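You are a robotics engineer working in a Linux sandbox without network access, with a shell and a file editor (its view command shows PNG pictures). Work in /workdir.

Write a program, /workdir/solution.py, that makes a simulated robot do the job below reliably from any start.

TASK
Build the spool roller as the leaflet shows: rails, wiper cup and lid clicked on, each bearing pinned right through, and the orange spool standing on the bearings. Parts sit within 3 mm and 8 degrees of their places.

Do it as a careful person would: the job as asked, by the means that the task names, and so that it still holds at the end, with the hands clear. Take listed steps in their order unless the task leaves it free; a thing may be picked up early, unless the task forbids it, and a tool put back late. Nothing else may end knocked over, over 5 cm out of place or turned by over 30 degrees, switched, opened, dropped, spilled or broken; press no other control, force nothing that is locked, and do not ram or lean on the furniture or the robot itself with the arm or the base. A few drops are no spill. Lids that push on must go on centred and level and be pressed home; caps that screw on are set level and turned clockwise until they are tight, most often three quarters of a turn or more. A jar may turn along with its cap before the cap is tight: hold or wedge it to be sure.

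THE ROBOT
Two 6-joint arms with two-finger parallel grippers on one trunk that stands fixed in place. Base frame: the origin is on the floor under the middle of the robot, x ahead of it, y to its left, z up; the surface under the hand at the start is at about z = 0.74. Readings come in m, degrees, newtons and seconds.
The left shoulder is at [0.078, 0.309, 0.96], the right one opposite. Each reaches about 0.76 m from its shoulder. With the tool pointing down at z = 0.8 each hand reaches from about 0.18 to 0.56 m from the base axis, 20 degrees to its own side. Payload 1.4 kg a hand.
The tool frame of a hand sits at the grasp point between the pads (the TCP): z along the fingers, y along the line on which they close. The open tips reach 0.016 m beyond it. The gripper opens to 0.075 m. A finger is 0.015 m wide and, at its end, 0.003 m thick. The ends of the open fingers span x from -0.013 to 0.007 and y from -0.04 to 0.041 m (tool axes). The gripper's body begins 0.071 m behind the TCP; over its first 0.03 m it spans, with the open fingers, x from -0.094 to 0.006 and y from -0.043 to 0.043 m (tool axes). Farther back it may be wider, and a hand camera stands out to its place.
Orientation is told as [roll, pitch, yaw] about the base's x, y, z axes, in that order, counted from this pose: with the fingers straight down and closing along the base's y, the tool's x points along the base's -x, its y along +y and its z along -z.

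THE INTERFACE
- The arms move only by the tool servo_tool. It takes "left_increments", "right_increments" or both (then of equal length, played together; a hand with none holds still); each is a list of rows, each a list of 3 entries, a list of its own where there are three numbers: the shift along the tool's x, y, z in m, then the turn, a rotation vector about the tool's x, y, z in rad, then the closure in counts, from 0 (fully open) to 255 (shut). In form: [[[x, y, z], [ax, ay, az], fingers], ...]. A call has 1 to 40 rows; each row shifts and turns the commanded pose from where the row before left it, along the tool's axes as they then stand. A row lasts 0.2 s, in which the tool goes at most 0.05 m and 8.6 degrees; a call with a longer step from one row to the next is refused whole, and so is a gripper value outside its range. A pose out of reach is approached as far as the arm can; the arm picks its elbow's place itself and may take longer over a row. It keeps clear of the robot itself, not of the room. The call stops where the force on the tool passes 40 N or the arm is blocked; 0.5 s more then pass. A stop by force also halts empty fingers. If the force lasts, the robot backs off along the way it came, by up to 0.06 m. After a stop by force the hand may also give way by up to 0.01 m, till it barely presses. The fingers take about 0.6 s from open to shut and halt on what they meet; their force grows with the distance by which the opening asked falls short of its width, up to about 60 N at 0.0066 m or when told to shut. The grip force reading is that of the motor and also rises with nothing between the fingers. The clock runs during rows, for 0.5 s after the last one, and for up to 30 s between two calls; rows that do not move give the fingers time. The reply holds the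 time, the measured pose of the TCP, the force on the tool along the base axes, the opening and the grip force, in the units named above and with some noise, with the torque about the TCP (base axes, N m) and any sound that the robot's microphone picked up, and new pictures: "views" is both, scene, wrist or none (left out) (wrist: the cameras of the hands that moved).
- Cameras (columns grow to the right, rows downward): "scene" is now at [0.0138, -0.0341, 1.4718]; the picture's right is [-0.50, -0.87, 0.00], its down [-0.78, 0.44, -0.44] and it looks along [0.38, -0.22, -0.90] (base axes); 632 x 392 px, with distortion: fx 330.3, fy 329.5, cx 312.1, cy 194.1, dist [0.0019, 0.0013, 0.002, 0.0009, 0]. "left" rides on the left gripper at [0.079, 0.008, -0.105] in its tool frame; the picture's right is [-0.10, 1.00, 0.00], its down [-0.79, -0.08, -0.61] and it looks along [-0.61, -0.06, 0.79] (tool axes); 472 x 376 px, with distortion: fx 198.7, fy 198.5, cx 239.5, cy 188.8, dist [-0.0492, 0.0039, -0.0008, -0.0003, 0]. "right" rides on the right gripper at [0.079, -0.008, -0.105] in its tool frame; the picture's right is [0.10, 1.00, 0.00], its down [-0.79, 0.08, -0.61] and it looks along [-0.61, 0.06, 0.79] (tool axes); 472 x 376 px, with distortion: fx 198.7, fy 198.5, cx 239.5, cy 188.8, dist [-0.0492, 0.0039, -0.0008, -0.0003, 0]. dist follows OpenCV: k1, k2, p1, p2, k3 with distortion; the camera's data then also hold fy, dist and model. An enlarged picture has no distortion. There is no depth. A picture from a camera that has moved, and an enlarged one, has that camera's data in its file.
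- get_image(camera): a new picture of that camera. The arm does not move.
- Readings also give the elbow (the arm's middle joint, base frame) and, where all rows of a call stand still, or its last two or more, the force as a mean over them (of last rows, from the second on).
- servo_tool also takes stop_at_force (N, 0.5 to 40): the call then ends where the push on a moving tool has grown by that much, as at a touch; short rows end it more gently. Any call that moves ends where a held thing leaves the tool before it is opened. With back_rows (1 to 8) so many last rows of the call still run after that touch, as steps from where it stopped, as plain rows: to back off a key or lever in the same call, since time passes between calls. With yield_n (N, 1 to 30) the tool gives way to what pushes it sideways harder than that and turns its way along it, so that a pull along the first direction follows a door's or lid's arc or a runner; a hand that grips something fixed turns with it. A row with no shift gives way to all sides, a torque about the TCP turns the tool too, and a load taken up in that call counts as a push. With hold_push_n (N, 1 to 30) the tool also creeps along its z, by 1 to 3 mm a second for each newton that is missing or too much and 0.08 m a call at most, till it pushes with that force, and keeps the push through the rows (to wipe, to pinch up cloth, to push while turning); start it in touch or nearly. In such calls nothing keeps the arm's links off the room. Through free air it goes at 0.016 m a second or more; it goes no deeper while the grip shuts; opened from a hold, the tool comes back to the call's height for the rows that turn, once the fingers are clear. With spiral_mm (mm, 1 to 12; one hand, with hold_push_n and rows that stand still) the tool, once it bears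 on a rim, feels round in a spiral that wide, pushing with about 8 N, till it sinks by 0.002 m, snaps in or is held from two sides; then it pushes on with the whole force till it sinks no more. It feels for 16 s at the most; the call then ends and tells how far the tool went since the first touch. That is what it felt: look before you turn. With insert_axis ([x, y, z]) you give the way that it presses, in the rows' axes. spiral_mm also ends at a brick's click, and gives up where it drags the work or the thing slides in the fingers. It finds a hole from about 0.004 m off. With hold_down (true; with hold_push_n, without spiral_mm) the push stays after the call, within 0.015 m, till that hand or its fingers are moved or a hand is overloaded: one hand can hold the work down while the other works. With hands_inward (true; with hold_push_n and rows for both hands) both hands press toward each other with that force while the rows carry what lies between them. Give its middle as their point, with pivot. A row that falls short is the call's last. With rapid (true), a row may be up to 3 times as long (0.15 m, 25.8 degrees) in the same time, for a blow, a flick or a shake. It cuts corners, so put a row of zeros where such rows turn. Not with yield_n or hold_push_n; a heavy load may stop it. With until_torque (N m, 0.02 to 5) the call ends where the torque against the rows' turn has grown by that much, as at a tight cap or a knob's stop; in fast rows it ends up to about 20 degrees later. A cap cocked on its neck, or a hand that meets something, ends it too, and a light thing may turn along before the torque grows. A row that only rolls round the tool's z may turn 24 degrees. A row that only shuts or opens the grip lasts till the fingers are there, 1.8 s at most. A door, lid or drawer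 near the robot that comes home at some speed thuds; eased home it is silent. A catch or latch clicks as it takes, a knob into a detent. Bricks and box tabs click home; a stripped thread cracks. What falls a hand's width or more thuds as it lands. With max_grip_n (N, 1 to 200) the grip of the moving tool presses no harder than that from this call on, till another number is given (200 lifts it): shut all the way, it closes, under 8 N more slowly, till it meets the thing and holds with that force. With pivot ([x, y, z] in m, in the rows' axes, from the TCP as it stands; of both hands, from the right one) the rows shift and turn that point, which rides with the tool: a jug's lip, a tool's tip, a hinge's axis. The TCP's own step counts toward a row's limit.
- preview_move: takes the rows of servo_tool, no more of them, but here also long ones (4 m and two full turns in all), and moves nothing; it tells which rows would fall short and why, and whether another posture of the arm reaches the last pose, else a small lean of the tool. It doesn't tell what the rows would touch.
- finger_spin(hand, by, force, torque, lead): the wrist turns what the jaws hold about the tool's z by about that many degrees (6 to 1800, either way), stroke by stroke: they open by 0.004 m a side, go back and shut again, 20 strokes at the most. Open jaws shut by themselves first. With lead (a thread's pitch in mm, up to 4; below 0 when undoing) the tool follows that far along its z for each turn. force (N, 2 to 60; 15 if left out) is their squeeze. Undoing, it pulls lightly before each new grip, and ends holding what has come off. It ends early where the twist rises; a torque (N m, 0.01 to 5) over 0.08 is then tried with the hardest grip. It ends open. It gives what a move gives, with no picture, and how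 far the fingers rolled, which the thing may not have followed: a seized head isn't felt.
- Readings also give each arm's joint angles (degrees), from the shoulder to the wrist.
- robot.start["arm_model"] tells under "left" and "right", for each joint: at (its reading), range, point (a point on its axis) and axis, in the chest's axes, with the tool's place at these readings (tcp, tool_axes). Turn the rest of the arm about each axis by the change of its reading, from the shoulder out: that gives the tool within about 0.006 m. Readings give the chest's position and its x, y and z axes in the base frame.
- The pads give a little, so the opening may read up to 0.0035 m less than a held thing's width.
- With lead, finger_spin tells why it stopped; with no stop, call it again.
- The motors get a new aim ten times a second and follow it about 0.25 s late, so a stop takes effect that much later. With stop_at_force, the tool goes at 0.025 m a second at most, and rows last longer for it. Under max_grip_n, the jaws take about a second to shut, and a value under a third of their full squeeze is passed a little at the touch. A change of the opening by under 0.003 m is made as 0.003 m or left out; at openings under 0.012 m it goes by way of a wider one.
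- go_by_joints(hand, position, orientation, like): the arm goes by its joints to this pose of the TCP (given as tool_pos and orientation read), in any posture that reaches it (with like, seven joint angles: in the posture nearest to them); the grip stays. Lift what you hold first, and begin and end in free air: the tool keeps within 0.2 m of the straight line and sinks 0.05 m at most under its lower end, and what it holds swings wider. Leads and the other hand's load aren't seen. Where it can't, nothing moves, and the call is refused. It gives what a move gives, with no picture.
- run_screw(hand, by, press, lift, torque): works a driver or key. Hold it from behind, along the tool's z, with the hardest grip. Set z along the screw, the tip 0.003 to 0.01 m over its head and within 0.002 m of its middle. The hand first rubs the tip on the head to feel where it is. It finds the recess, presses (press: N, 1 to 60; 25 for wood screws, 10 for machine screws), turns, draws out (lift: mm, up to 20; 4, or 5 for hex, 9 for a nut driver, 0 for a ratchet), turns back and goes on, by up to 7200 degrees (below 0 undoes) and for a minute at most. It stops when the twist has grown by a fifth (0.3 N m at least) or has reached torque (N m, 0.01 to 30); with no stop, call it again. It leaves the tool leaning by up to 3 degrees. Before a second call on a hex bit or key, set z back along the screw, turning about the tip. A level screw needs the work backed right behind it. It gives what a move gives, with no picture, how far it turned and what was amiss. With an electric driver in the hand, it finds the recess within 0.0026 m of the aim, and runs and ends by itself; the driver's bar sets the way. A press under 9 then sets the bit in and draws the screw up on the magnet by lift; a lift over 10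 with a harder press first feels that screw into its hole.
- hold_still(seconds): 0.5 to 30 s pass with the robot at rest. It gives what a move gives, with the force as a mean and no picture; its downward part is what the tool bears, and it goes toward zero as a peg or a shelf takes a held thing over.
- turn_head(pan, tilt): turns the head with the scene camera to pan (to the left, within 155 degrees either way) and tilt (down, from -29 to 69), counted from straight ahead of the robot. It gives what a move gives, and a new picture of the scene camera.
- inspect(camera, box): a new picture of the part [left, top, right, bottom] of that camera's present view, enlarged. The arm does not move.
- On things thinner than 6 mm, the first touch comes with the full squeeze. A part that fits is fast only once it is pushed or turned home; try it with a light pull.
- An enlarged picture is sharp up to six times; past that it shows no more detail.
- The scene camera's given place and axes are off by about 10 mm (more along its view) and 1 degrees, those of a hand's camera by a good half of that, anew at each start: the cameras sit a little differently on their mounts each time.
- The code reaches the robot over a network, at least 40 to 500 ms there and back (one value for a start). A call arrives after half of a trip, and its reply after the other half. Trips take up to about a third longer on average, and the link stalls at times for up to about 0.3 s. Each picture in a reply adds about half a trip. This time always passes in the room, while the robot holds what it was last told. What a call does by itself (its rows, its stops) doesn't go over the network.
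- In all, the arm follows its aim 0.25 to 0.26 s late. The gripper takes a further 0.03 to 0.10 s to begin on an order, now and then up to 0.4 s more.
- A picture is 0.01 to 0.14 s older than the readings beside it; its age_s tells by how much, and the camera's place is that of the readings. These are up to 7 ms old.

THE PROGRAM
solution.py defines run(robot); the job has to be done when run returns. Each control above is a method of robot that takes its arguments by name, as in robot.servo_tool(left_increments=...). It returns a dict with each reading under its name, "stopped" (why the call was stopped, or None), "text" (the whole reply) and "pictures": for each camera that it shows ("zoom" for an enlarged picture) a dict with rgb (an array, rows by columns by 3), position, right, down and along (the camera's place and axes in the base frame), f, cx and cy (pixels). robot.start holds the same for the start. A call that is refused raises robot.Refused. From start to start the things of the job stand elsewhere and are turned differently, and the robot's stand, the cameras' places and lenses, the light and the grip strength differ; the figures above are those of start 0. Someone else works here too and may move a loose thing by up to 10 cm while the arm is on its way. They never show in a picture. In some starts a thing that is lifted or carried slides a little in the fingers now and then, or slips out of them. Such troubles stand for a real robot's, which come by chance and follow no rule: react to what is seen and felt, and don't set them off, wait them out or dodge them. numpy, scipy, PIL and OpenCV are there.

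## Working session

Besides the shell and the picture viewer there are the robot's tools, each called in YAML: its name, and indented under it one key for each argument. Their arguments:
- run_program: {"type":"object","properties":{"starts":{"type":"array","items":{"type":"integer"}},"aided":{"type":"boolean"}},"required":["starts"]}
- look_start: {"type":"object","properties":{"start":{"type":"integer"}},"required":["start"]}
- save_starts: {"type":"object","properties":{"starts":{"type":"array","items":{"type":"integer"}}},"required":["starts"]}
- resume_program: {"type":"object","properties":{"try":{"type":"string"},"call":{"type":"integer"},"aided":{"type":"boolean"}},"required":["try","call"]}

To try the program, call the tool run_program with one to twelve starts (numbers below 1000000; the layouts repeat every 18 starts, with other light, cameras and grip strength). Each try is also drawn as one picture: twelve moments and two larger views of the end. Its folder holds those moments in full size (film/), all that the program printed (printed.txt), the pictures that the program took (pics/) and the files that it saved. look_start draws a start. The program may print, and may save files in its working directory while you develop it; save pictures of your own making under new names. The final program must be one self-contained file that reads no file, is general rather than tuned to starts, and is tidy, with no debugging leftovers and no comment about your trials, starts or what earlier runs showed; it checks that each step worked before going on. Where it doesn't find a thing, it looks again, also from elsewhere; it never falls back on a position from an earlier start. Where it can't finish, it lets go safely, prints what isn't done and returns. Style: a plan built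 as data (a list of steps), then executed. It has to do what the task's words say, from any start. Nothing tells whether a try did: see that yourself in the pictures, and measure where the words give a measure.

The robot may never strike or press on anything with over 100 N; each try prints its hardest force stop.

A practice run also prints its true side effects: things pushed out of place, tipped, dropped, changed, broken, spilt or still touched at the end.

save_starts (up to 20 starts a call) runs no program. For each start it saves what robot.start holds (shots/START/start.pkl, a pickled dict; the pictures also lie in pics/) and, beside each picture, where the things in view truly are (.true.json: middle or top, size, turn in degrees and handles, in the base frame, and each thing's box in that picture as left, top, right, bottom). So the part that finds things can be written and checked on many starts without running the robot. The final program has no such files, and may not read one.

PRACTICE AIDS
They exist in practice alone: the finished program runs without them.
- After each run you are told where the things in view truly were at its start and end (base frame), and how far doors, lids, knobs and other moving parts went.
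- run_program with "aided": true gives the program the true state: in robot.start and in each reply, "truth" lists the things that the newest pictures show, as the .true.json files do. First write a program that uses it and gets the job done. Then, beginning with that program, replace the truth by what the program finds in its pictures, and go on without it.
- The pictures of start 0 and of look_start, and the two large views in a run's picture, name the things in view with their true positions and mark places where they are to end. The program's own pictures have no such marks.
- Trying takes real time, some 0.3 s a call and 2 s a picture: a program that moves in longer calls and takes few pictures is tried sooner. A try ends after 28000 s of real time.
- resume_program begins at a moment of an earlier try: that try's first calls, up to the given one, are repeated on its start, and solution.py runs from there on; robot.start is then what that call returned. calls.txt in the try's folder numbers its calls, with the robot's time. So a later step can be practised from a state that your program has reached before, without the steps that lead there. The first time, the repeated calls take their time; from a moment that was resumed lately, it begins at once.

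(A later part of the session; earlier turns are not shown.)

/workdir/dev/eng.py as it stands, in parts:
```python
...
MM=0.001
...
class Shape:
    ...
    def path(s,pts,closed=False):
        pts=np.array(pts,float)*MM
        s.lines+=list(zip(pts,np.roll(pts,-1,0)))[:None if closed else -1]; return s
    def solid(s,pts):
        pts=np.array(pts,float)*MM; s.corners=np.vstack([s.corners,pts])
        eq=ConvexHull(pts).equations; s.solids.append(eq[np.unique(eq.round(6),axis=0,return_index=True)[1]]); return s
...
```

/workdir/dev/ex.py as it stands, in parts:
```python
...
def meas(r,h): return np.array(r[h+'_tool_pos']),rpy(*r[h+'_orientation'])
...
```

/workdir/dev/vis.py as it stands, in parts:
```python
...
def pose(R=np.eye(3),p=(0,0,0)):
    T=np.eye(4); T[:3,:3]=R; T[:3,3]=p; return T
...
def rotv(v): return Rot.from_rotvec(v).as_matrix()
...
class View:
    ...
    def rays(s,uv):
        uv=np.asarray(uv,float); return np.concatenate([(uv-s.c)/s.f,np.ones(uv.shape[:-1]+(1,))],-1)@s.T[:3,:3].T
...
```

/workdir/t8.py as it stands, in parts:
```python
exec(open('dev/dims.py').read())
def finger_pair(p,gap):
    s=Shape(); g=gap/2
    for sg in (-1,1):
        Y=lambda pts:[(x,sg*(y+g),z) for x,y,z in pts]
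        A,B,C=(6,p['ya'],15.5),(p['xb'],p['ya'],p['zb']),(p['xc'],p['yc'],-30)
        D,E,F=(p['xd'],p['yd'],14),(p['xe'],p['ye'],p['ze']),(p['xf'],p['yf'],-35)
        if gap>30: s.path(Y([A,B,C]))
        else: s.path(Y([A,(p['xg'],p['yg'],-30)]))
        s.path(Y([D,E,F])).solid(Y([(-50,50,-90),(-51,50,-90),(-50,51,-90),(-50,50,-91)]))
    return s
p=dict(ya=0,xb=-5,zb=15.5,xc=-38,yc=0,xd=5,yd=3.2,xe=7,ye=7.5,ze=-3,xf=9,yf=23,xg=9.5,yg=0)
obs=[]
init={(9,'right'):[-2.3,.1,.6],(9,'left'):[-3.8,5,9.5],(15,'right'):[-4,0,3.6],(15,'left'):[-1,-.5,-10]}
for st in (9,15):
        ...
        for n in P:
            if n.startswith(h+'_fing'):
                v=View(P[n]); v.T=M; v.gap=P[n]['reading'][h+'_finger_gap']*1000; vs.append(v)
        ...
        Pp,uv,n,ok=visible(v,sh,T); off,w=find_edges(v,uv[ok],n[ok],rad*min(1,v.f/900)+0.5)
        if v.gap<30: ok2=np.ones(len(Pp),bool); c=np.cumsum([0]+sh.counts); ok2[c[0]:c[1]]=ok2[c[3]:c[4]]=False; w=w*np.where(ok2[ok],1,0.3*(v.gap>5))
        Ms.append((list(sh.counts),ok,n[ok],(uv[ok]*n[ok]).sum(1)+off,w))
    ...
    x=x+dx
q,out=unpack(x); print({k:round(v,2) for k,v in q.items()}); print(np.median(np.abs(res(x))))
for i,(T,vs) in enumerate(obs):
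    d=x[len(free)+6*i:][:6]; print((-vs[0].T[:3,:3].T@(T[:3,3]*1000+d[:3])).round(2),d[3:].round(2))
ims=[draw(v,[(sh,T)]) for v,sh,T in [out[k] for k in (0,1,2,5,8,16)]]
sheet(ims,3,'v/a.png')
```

View /workdir/v/a.png

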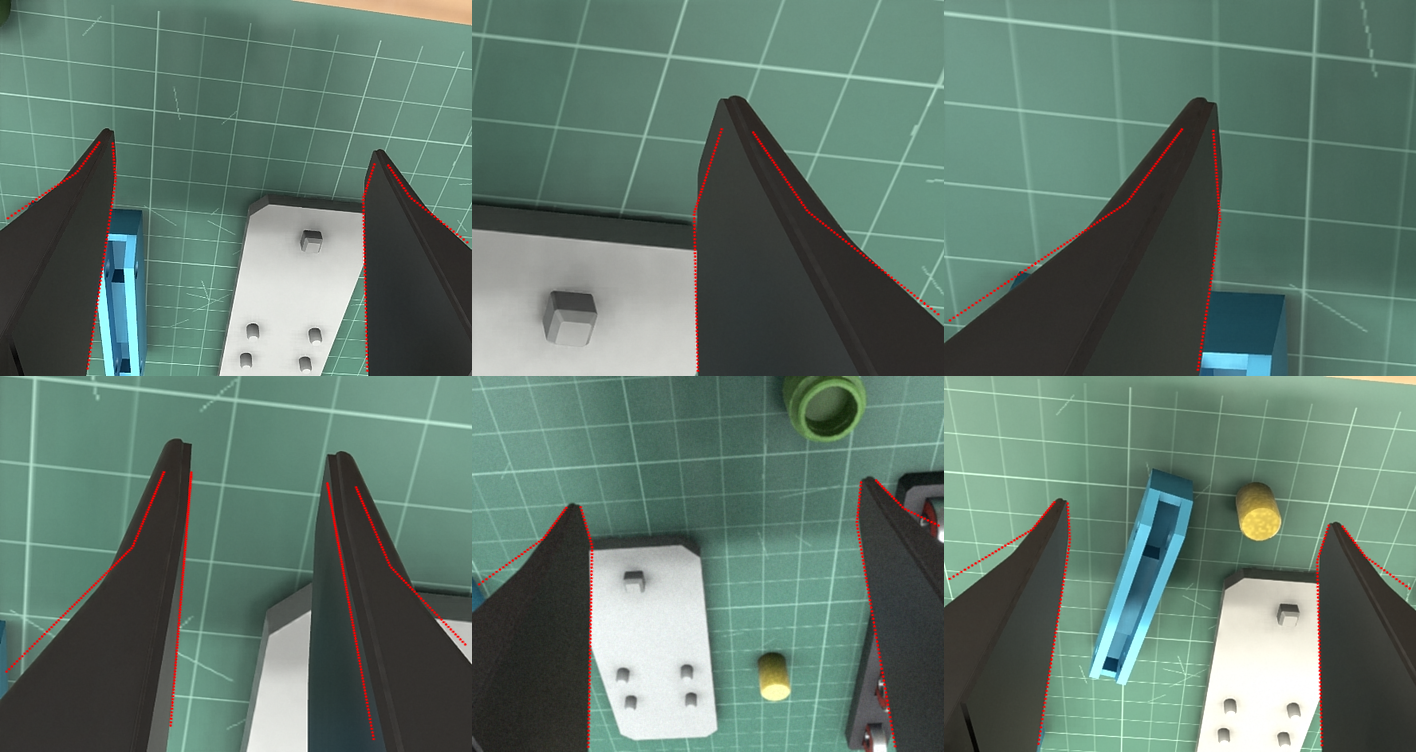

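```bash
cd /workdir; cat > t9.py <<'EOF'
exec(open('dev/dims.py').read())
P=pickle.load(open('runs/009_start9/pics.pkl','rb')); S=pickle.load(open('shots/9/start.pkl','rb')); h='right'
pp,RR=meas(S,h); M=inv(pose(RR,pp))@View(S['pictures'][h]).T@pose(rotv(np.radians([.2,.15,.1])),np.array([-2.3,.1,.6])*MM)
def V(n): v=View(P[n]); v.T=M; return v
a,b,c=V('right_fing0_p'),V('right_fing0_m'),V('right_fing200_z6')
for name,o in dict(pad=[(250,99),(272,103),(328,79),(191,68)],back=[(226,168),(278,175)],kink=[(378,238),(136,238),(416,229),(106,204)],tip=[(263,96),(257,97),(343,75),(176,63)]).items():
    f=lambda x:np.concatenate([v.px(np.array([x[0],sg*(x[1]+g/2),x[2]])*MM)-uv for (v,sg,g),uv in zip([(a,1,75),(b,-1,75),(c,1,16),(c,-1,16)],o)])
    r=least_squares(f,[0,0,10.]); print(name,r.x,r.fun.round(1))
for v,sg,g,uv in ((a,1,75,(471,331)),(b,-1,75,(0,344)),(c,-1,16,(0,329))):
    d=v.rays(uv)
    for x in (8,10): X=M[:3,3]+d*(x*MM-M[0,3])/d[0]; print(x,sg*X[1]*1000-g/2,X[2]*1000)
EOF
python3 t9.py
```

```text
pad [ 6.7272 -0.1868 13.8081] [-1.7  2.  -4.5 -2.3 -3.4 -0.2 -0.2 -0.2]
back [-0.9116 -1.6792 10.2209] [-0.1  1.2  0.1 -1.2]
kink [  6.4436   7.4057 -12.2225] [-0.8  9.9 -0.3 -5.5 -0.7 -2.9 -0.2 -1.2]
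tip [ 6.8455  1.6127 14.6082] [-1.3  1.8 -3.8 -2.  -3.5  0.6 -0.3 -1. ]
8 11.54903353925964 -25.584006287283216
10 9.892621591947055 -27.803438330225166
8 13.169450203662521 -30.709580514431636
10 12.015213310266887 -32.78454396219681
8 14.569906626299055 -32.28166848751433
10 14.207678863164112 -34.312321321307195
```

```bash
cd /workdir; python3 - <<'EOF'
s=open('t8.py').read()
a=s.index('def finger_pair'); b=s.index('obs=[]')
s=s[:a]+'''def finger_pair(p,gap):
    s=Shape(); g=gap/2
    for sg in (-1,1):
        Y=lambda pts:[(x,sg*(y+g),z) for x,y,z in pts]
        A,B,C=(p['xa'],p['ya'],p['za']),(p['xb'],p['ya'],p['za']),(p['xc'],p['yc'],-30)
        if gap>30: s.path(Y([A,B,C]))
        s.path(Y([(p['xd'],p['yd'],12.5),(p['xe'],p['ye'],-5)]))
        if gap>60: s.path(Y([(5,p['yk'],-14),(5,p['yf'],-32)]))
        s.path(Y([(p['xt'],0.9,p['zt']),(p['xt'],2.0,p['zt'])]))
        s.solid(Y([(-50,50,-90),(-51,50,-90),(-50,51,-90),(-50,50,-91)]))
    return s
p=dict(xa=6,za=14.5,ya=0,xb=-4,xc=-38,yc=0,xd=6,yd=3.3,xe=6.5,ye=6.2,yk=8.5,yf=17,xt=6.8,zt=14.6)
'''+s[b:]
s=s.replace("if n.startswith(h+'_fing'):","if n.startswith(h+'_fing') and '255' not in n:")
s=s.replace("        if v.gap<30: ok2","        if 0: ok2").replace("(0,1,2,5,8,16)","(0,1,2,5,6,12)").replace("round(v,2)","round(float(v),2)")
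open('t8.py','w').write(s)
EOF
rm -f v/a.png; time python3 t8.py
```

```text
9 right (np.float32(0.21666999), array([ 0.0002,  0.002 , -0.    ])) [-0.002 -0.    -0.   ]
9 left (np.float32(0.19255412), array([ 0.0105,  0.004 , -0.0042])) [-0.003  0.006  0.01 ]
15 right (np.float32(0.23049481), array([0.0021, 0.0048, 0.0012])) [-0.005  0.002 -0.   ]
15 left (np.float32(0.20941207), array([-0.0071,  0.0013,  0.0073])) [-0.002 -0.001 -0.01 ]
{'xa': 6.0, 'za': 13.2, 'ya': -0.09, 'xb': -8.29, 'xc': -45.86, 'yc': 1.76, 'xd': 4.99, 'yd': 2.99, 'xe': 4.96, 'ye': 6.11, 'yk': 7.84, 'yf': 15.38, 'xt': 5.03, 'zt': 13.47}
0.22326449485342437
[-2.31  1.94 -0.52] [ 0.03 -0.27 -0.62]
[-3.11  7.33  9.71] [-0.01  0.12 -0.23]
[-5.09  3.12  0.43] [-0.69  0.08 -0.45]
[-2.62  0.34 -9.95] [-0.16  0.06  0.64]
real	0m7.088s
user	0m7.494s
sys	0m0.214s
```

View /workdir/v/a.png

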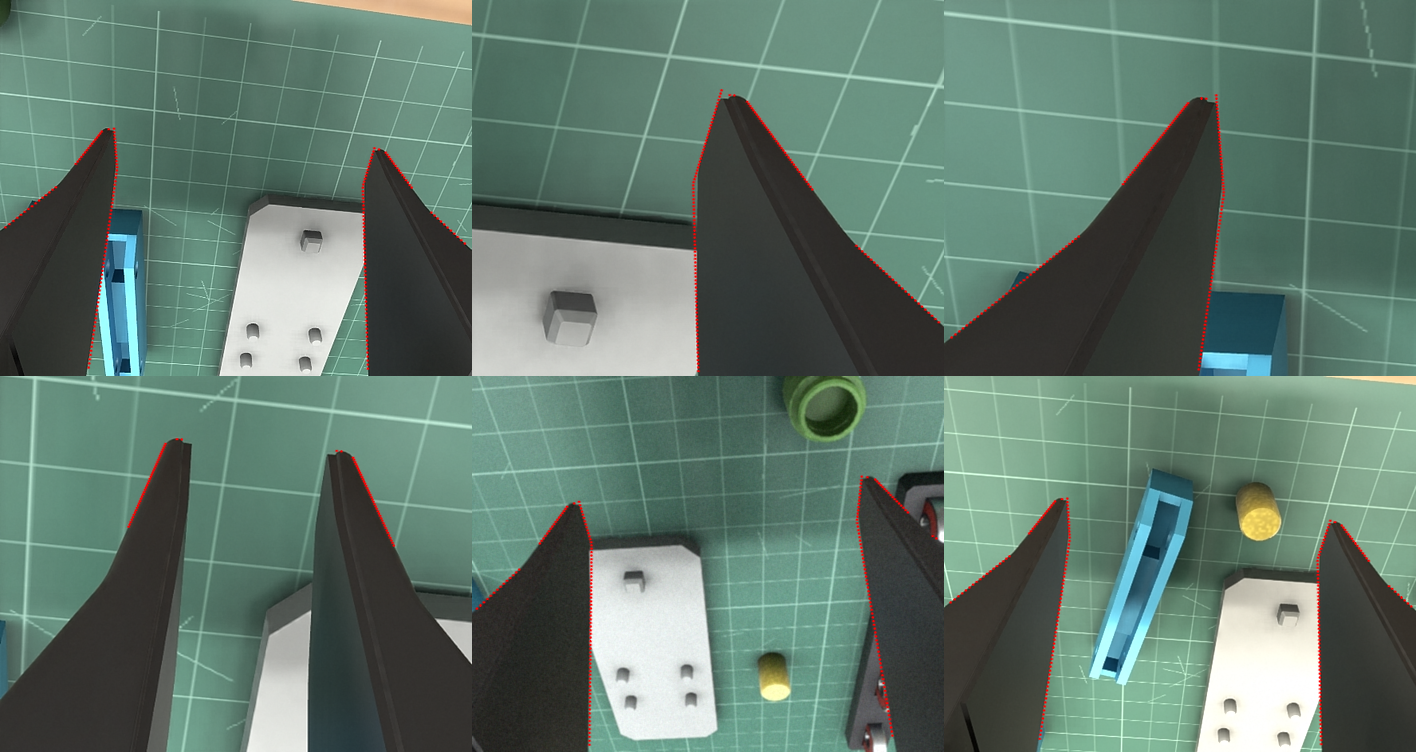

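```bash
cd /workdir; ls; wc -l dev/*.py; ls runs
```

```text
dev
mont.py
pics
runs
shots
solution.py
start0
t1.py
t2.py
t3.py
t4.py
t5.py
t6.py
t7.py
t8.py
t9.py
v
   59 dev/dims.py
   94 dev/eng.py
   88 dev/ex.py
   20 dev/meas.py
   77 dev/vis.py
  338 total
002_start14
003_start14
004_start14
005_start14
006_start14
007_start14
008_start10
009_start15
009_start9
```

```bash
cd /workdir; cat dev/ex.py; cat dev/vis.py
```

```text
import numpy as np, pickle, time
from PIL import Image
from scipy.spatial.transform import Rotation as Rot
np.set_printoptions(precision=4,suppress=True,linewidth=160)
R0=np.diag([-1.,1,-1])
def rpy(r,p,y): return Rot.from_euler('xyz',[r,p,y],degrees=True).as_matrix()@R0
def meas(r,h): return np.array(r[h+'_tool_pos']),rpy(*r[h+'_orientation'])
def rows_between(p0,Ra,p1,Rb,g,step=0.03,ang=7.5,nmin=1):
    rv=Rot.from_matrix(Ra.T@Rb).as_rotvec()
    n=max(nmin,int(np.ceil(np.linalg.norm(p1-p0)/step)),int(np.ceil(np.degrees(np.linalg.norm(rv))/ang)))
    rows=[];R=Ra
    for i in range(n):
        rows.append([(R.T@(p1-p0)/n).tolist(),(rv/n).tolist(),g]); R=R@Rot.from_rotvec(rv/n).as_matrix()
    return rows
def show(tag,r,h):
    print(tag,'t',r['time_s'],r[h+'_tool_pos'],r[h+'_orientation'],'F',r[h+'_ft_force'],'T',r[h+'_torque'],'gap',r[h+'_finger_gap'],r[h+'_grip_force'],r['stopped'] or '')
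J=[0,1,3,4,5,6]
class Kin:
    def __init__(s,m,chest=np.array([0,0,0.96])):
        s.q0=np.radians(np.array(m['at'])[J]); s.lim=np.radians(np.array(m['range'])[J])
        s.pt=np.array(m['point'])[J]+chest; a=np.array(m['axis'])[J]; s.ax=a/np.linalg.norm(a,axis=1)[:,None]
        s.p=np.array(m['tcp'])+chest; U,_,V=np.linalg.svd(np.array(m['tool_axes']).T); s.R=U@V
    def fk(s,q,jac=False):
        R=np.eye(3);t=np.zeros(3);A=[];P=[]
        Rs=Rot.from_rotvec(s.ax*(q-s.q0)[:,None]).as_matrix()
        for i in range(6):
            A.append(R@s.ax[i]);P.append(R@s.pt[i]+t)
            t=t+R@(s.pt[i]-Rs[i]@s.pt[i]); R=R@Rs[i]
        p=R@s.p+t
        if not jac: return p,R@s.R
        A=np.array(A);P=np.array(P)
        return p,R@s.R,np.vstack([np.cross(A,p-P).T,A.T])
    def ik(s,p,R,q,it=60):
        q=q.copy()
        for _ in range(it):
            pp,RR,Jm=s.fk(q,True)
            e=np.r_[p-pp,0.2*Rot.from_matrix(R@RR.T).as_rotvec()]
            if np.linalg.norm(e)<2e-6: break
            Jm[3:]*=0.2
            d=Jm.T@np.linalg.solve(Jm@Jm.T+1e-5*np.eye(6),e)
            d*=min(1,0.4/np.abs(d).max())
            q=np.clip(q+d,s.lim[:,0],s.lim[:,1])
        return q,np.linalg.norm(e)
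def joints(r,h): return np.radians(np.array(r[h+'_joint angles'])[J])
def strip(r): return {k:v for k,v in r.items() if k!='pictures'}
def to_rpy(R): return Rot.from_matrix(R@R0).as_euler('xyz',degrees=True)
def Rz(a): return Rot.from_euler('z',a,degrees=True).as_matrix()
def Ry(a): return Rot.from_euler('y',a,degrees=True).as_matrix()
def Rx(a): return Rot.from_euler('x',a,degrees=True).as_matrix()
class Ex:
    def __init__(s,robot):
        s.robot=robot; s.r=robot.start; s.K={h:Kin(robot.start['arm_model'][h]) for h in('left','right')}
        s.cmd={h:meas(s.r,h) for h in s.K}; s.g={h:0 for h in s.K}; s.mount={}; s.pics={}
        s.out=open('log.txt','w')
        for h in s.K:
            c=s.r['pictures'][h]; p,R=meas(s.r,h)
            s.mount[h]=(R.T@(c['position']-p),R.T@np.array([c['right'],c['down'],c['along']]).T)
    def log(s,*a): print(*a,file=s.out,flush=True)
    def state(s,h,tag=''):
        r=s.r; s.log(tag,'t',r['time_s'],r[h+'_tool_pos'],r[h+'_orientation'],'F',r[h+'_ft_force'],'gap',r[h+'_finger_gap'],r[h+'_grip_force'],r['stopped'] or '',[l for l in r['text'].split('\n') if not l.startswith(('left','right_','right joints','chest','head','time_s'))])
    def jump(s,h,p,R):
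        s.r=s.robot.go_by_joints(hand=h,position=list(map(float,p)),orientation=to_rpy(R).tolist()); s.cmd[h]=(np.array(p,float),R)
    def go(s,h,p,R=None,g=None,step=0.03,**kw):
        p=np.array(p,float); R=s.cmd[h][1] if R is None else R
        if g is not None: s.g[h]=g
        q,e=s.K[h].ik(p,R,joints(s.r,h),200)
        if e>1e-3: s.log('UNREACH',h,p,to_rpy(R),e)
        rows=rows_between(*s.cmd[h],p,R,s.g[h],step=step)
        for i in range(0,len(rows),40): s.r=s.robot.servo_tool(**{h+'_increments':rows[i:i+40]},**kw)
        s.cmd[h]=(p,R)
        if 'short' in s.r['text'] or s.r['stopped']: s.state(h,'SHORT')
    def cam(s,h):
        p,R=meas(s.r,h); t,Rc=s.mount[h]; return p+R@t,R@Rc
    def zoom(s,h,X,z,name):
        c0=s.robot.start['pictures'][h]
        if h=='scene': c=s.head; C,Rc=c['position'],np.array([c['right'],c['down'],c['along']]).T
        else: C,Rc=s.cam(h)
        v=Rc.T@(np.array(X)-C); x=v[:2]/v[2]; r2=x@x; x=x*(1+c0['dist'][0]*r2+c0['dist'][1]*r2*r2)
        u=c0['cx']+c0['f']*x[0]; w=c0['cy']+c0['f']*x[1]; H,W=c0['rgb'].shape[:2]
        a,b=W/z/2,H/z/2; u=np.clip(u,a,W-a); w=np.clip(w,b,H-b)
        r=s.robot.inspect(camera=h,box=[float(u-a),float(w-b),float(u+a),float(w+b)])
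        s.keep(name,r['pictures']['zoom'],h,r)
    def full(s,h,name):
        r=s.robot.get_image(camera=h); s.keep(name,r['pictures'][h],h,r)
        if h=='scene': s.head=r['pictures'][h]
    def keep(s,name,p,h,r):
        Image.fromarray(p['rgb']).save(name+'.png'); s.pics[name]=dict(p,hand=h,reading=strip(s.r),truth=r.get('truth'))
        pickle.dump(s.pics,open('pics.pkl','wb'))
import numpy as np, cv2
from scipy.spatial.transform import Rotation as Rot
from scipy import ndimage as ndi
TABLE=0.74
def pose(R=np.eye(3),p=(0,0,0)):
    T=np.eye(4); T[:3,:3]=R; T[:3,3]=p; return T
def inv(T): return pose(T[:3,:3].T,-T[:3,:3].T@T[:3,3])
def app(T,P): return np.asarray(P)@T[:3,:3].T+T[:3,3]
def rotv(v): return Rot.from_rotvec(v).as_matrix()
def unit(v): v=np.asarray(v,float); return v/np.maximum(np.linalg.norm(v,axis=-1,keepdims=True),1e-12)
class View:
    def __init__(s,pic):
        s.f=pic['f']; s.c=np.array([pic['cx'],pic['cy']]); rgb=pic['rgb']
        if 'dist' in pic:
            K=np.array([[s.f,0,s.c[0]],[0,pic['fy'],s.c[1]],[0,0,1]]); K2=K.copy(); K2[1,1]=s.f
            mx,my=cv2.initUndistortRectifyMap(K,np.array(pic['dist'],float),None,K2,rgb.shape[1::-1],cv2.CV_32FC1)
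            rgb=cv2.remap(rgb,mx,my,cv2.INTER_CUBIC,borderMode=cv2.BORDER_REPLICATE)
        s.rgb=rgb; U,_,V=np.linalg.svd(np.array([pic['right'],pic['down'],pic['along']]).T)
        s.T=pose(U@V,pic['position'])
    def px(s,P):
        v=app(inv(s.T),P); return s.c+s.f*v[...,:2]/v[...,2:]
    def rays(s,uv):
        uv=np.asarray(uv,float); return np.concatenate([(uv-s.c)/s.f,np.ones(uv.shape[:-1]+(1,))],-1)@s.T[:3,:3].T
    def ground(s,uv,z=TABLE):
        d=s.rays(uv); return s.T[:3,3]+d*((z-s.T[2,3])/d[...,2:])
def ridges(view,sig=1.0):
    g=np.log(view.rgb.astype(np.float32).mean(2)+8)
    sm=cv2.GaussianBlur(view.rgb.astype(np.float32),(0,0),2.0*sig)+4
    mat=(sm[...,1]>1.12*sm[...,0])&(sm[...,1]>0.98*sm[...,2])&(sm[...,2]>0.9*sm[...,0])
    mat=cv2.erode(mat.astype(np.uint8),np.ones((3,3)))>0
    D=lambda a,b: ndi.gaussian_filter(g,sig,order=(b,a))
    gx,gy,xx,yy,xy=D(1,0),D(0,1),D(2,0),D(0,2),D(1,1)
    lam=(xx+yy)/2-np.hypot((xx-yy)/2,xy); th=0.5*np.arctan2(2*xy,xx-yy)+np.pi/2
    nx,ny=np.cos(th),np.sin(th); t=-(gx*nx+gy*ny)/np.minimum(lam,-1e-9)
    ok=mat&(lam*sig*sig<-0.012)&(np.abs(t*nx)<0.55)&(np.abs(t*ny)<0.55)
    v,u=np.nonzero(ok)
    return np.c_[u+(t*nx)[ok],v+(t*ny)[ok]],np.c_[nx[ok],ny[ok]],-lam[ok]
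def locate_on_grid(view,cell=0.02,origin=(0,0),sig=1.0,span=0.2,verbose=False):
    uv,nn,w=ridges(view,sig)
    T=view.T.copy(); R=T[:3,:3]
    d=np.c_[(uv-view.c)/view.f,np.ones(len(uv))]; tan=np.c_[-nn[:,1],nn[:,0],np.zeros(len(uv))]
    n=unit(np.cross(d,tan))@R.T; across=np.argmax(np.abs(n[:,:2]),1)
    ok=(np.abs(n[:,:2]).min(1)<0.25)&(unit(d@R.T)[:,2]<-0.3)
    segs=[]; used=np.zeros(len(uv),bool); ij=np.round(uv).astype(int).clip(0,np.array(view.rgb.shape[1::-1])-1)
    for k in (0,1):
        sel=np.nonzero(ok&(across==k))[0]; m=np.zeros(view.rgb.shape[:2],np.uint8); m[ij[sel,1],ij[sel,0]]=1
        lab=cv2.connectedComponents(cv2.dilate(m,np.ones((2,2))))[1][ij[sel,1],ij[sel,0]]
        for l in np.nonzero(np.bincount(lab)>=7)[0]:
            i=sel[lab==l]; mid=d[i].mean(0); _,sv,V=np.linalg.svd(d[i]-mid,full_matrices=False)
            if sv[1]*view.f/np.sqrt(len(i))<0.5*sig:
                segs.append((*unit(np.cross(mid,V[0])),1-k,0.5/(sv[0]*view.f)+0.003)); used[i]=True
    segs=np.array(segs); plane,fam,sd=segs[:,:3],segs[:,3].astype(int),segs[:,4]
    for sc in (0.2,0.1,0.05,0.03,0.02,0.01,0.005,0.005):
        n=plane@R.T; r=n[np.arange(len(n)),fam]
        wt=1/sd**2/(1+(r/(sc+sd))**2)**2; Jm=np.cross(n,np.eye(3)[fam])
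        R=rotv(-np.linalg.solve((Jm.T*wt)@Jm+400*np.eye(3),(Jm.T*wt)@r))@R
    d,across,w=d[used],across[used],w[used]; idx=np.arange(len(d))
    ray=d@R.T; slope=(ray/-ray[:,2:])[idx,across]; near=(unit(ray)[:,2])**4
    hs=(T[2,3]-TABLE)*np.linspace(1-span,1+span,161)
    Z=np.exp(2j*np.pi*hs[:,None]*slope/cell)*near; S=np.array([Z[:,across==k].sum(1) for k in (0,1)])
    b=np.argmax(np.abs(S).sum(0)); C=np.r_[np.array(origin)-np.angle(S[:,b])*cell/2/np.pi,TABLE+hs[b]]
    C[:2]+=cell*np.round((T[:2,3]-C[:2])/cell); R1=R.copy(); C1=C.copy()
    for sc in (3,2,1.5,1,0.7,0.5,0.4,0.4,0.4):
        ray=d@R.T; g=C+ray*((TABLE-C[2])/ray[:,2:]); x=g[idx,across]-np.array(origin)[across]
        e=x-cell*np.round(x/cell)
        m=np.eye(3)[across]; m[:,2]=-ray[idx,across]/ray[:,2]
        depth=(TABLE-C[2])/ray[:,2]; scale=view.f/depth/np.linalg.norm((m@R)[:,:2],axis=1)
        r=e*scale; Jm=np.c_[m,np.cross(g-C,m)]*scale[:,None]
        wt=(scale*cell>5*sig)/(1+(r/sc/sig)**2)**2
        H=(Jm.T*wt)@Jm; st=-np.linalg.solve(H+np.eye(6),(Jm.T*wt)@r)
        C=C+st[:3]; R=rotv(st[3:])@R
    inl=np.abs(r)<0.6*sig
    line=np.round(x/cell).astype(int)%5
    bold=np.array([[np.median(w[inl&(across==k)&(line==j)]) if (inl&(across==k)&(line==j)).sum()>10 else 0 for j in range(5)] for k in (0,1)])
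    bold/=bold.max(1,keepdims=True)
    if verbose: print('n',len(r),'inl %.2f'%inl.mean(),'rms %.2f'%r[inl].std(),'coh %.2f'%(np.abs(S).sum(0)[b]/near.sum()),'rot',np.degrees(Rot.from_matrix(R@T[:3,:3].T).as_rotvec()).round(2),'dC',((C-T[:3,3])*1000).round(1),'init',np.degrees(Rot.from_matrix(R@R1.T).magnitude()).round(2),bold.round(1).tolist())
    return pose(R,C),inl.mean(),bold
```

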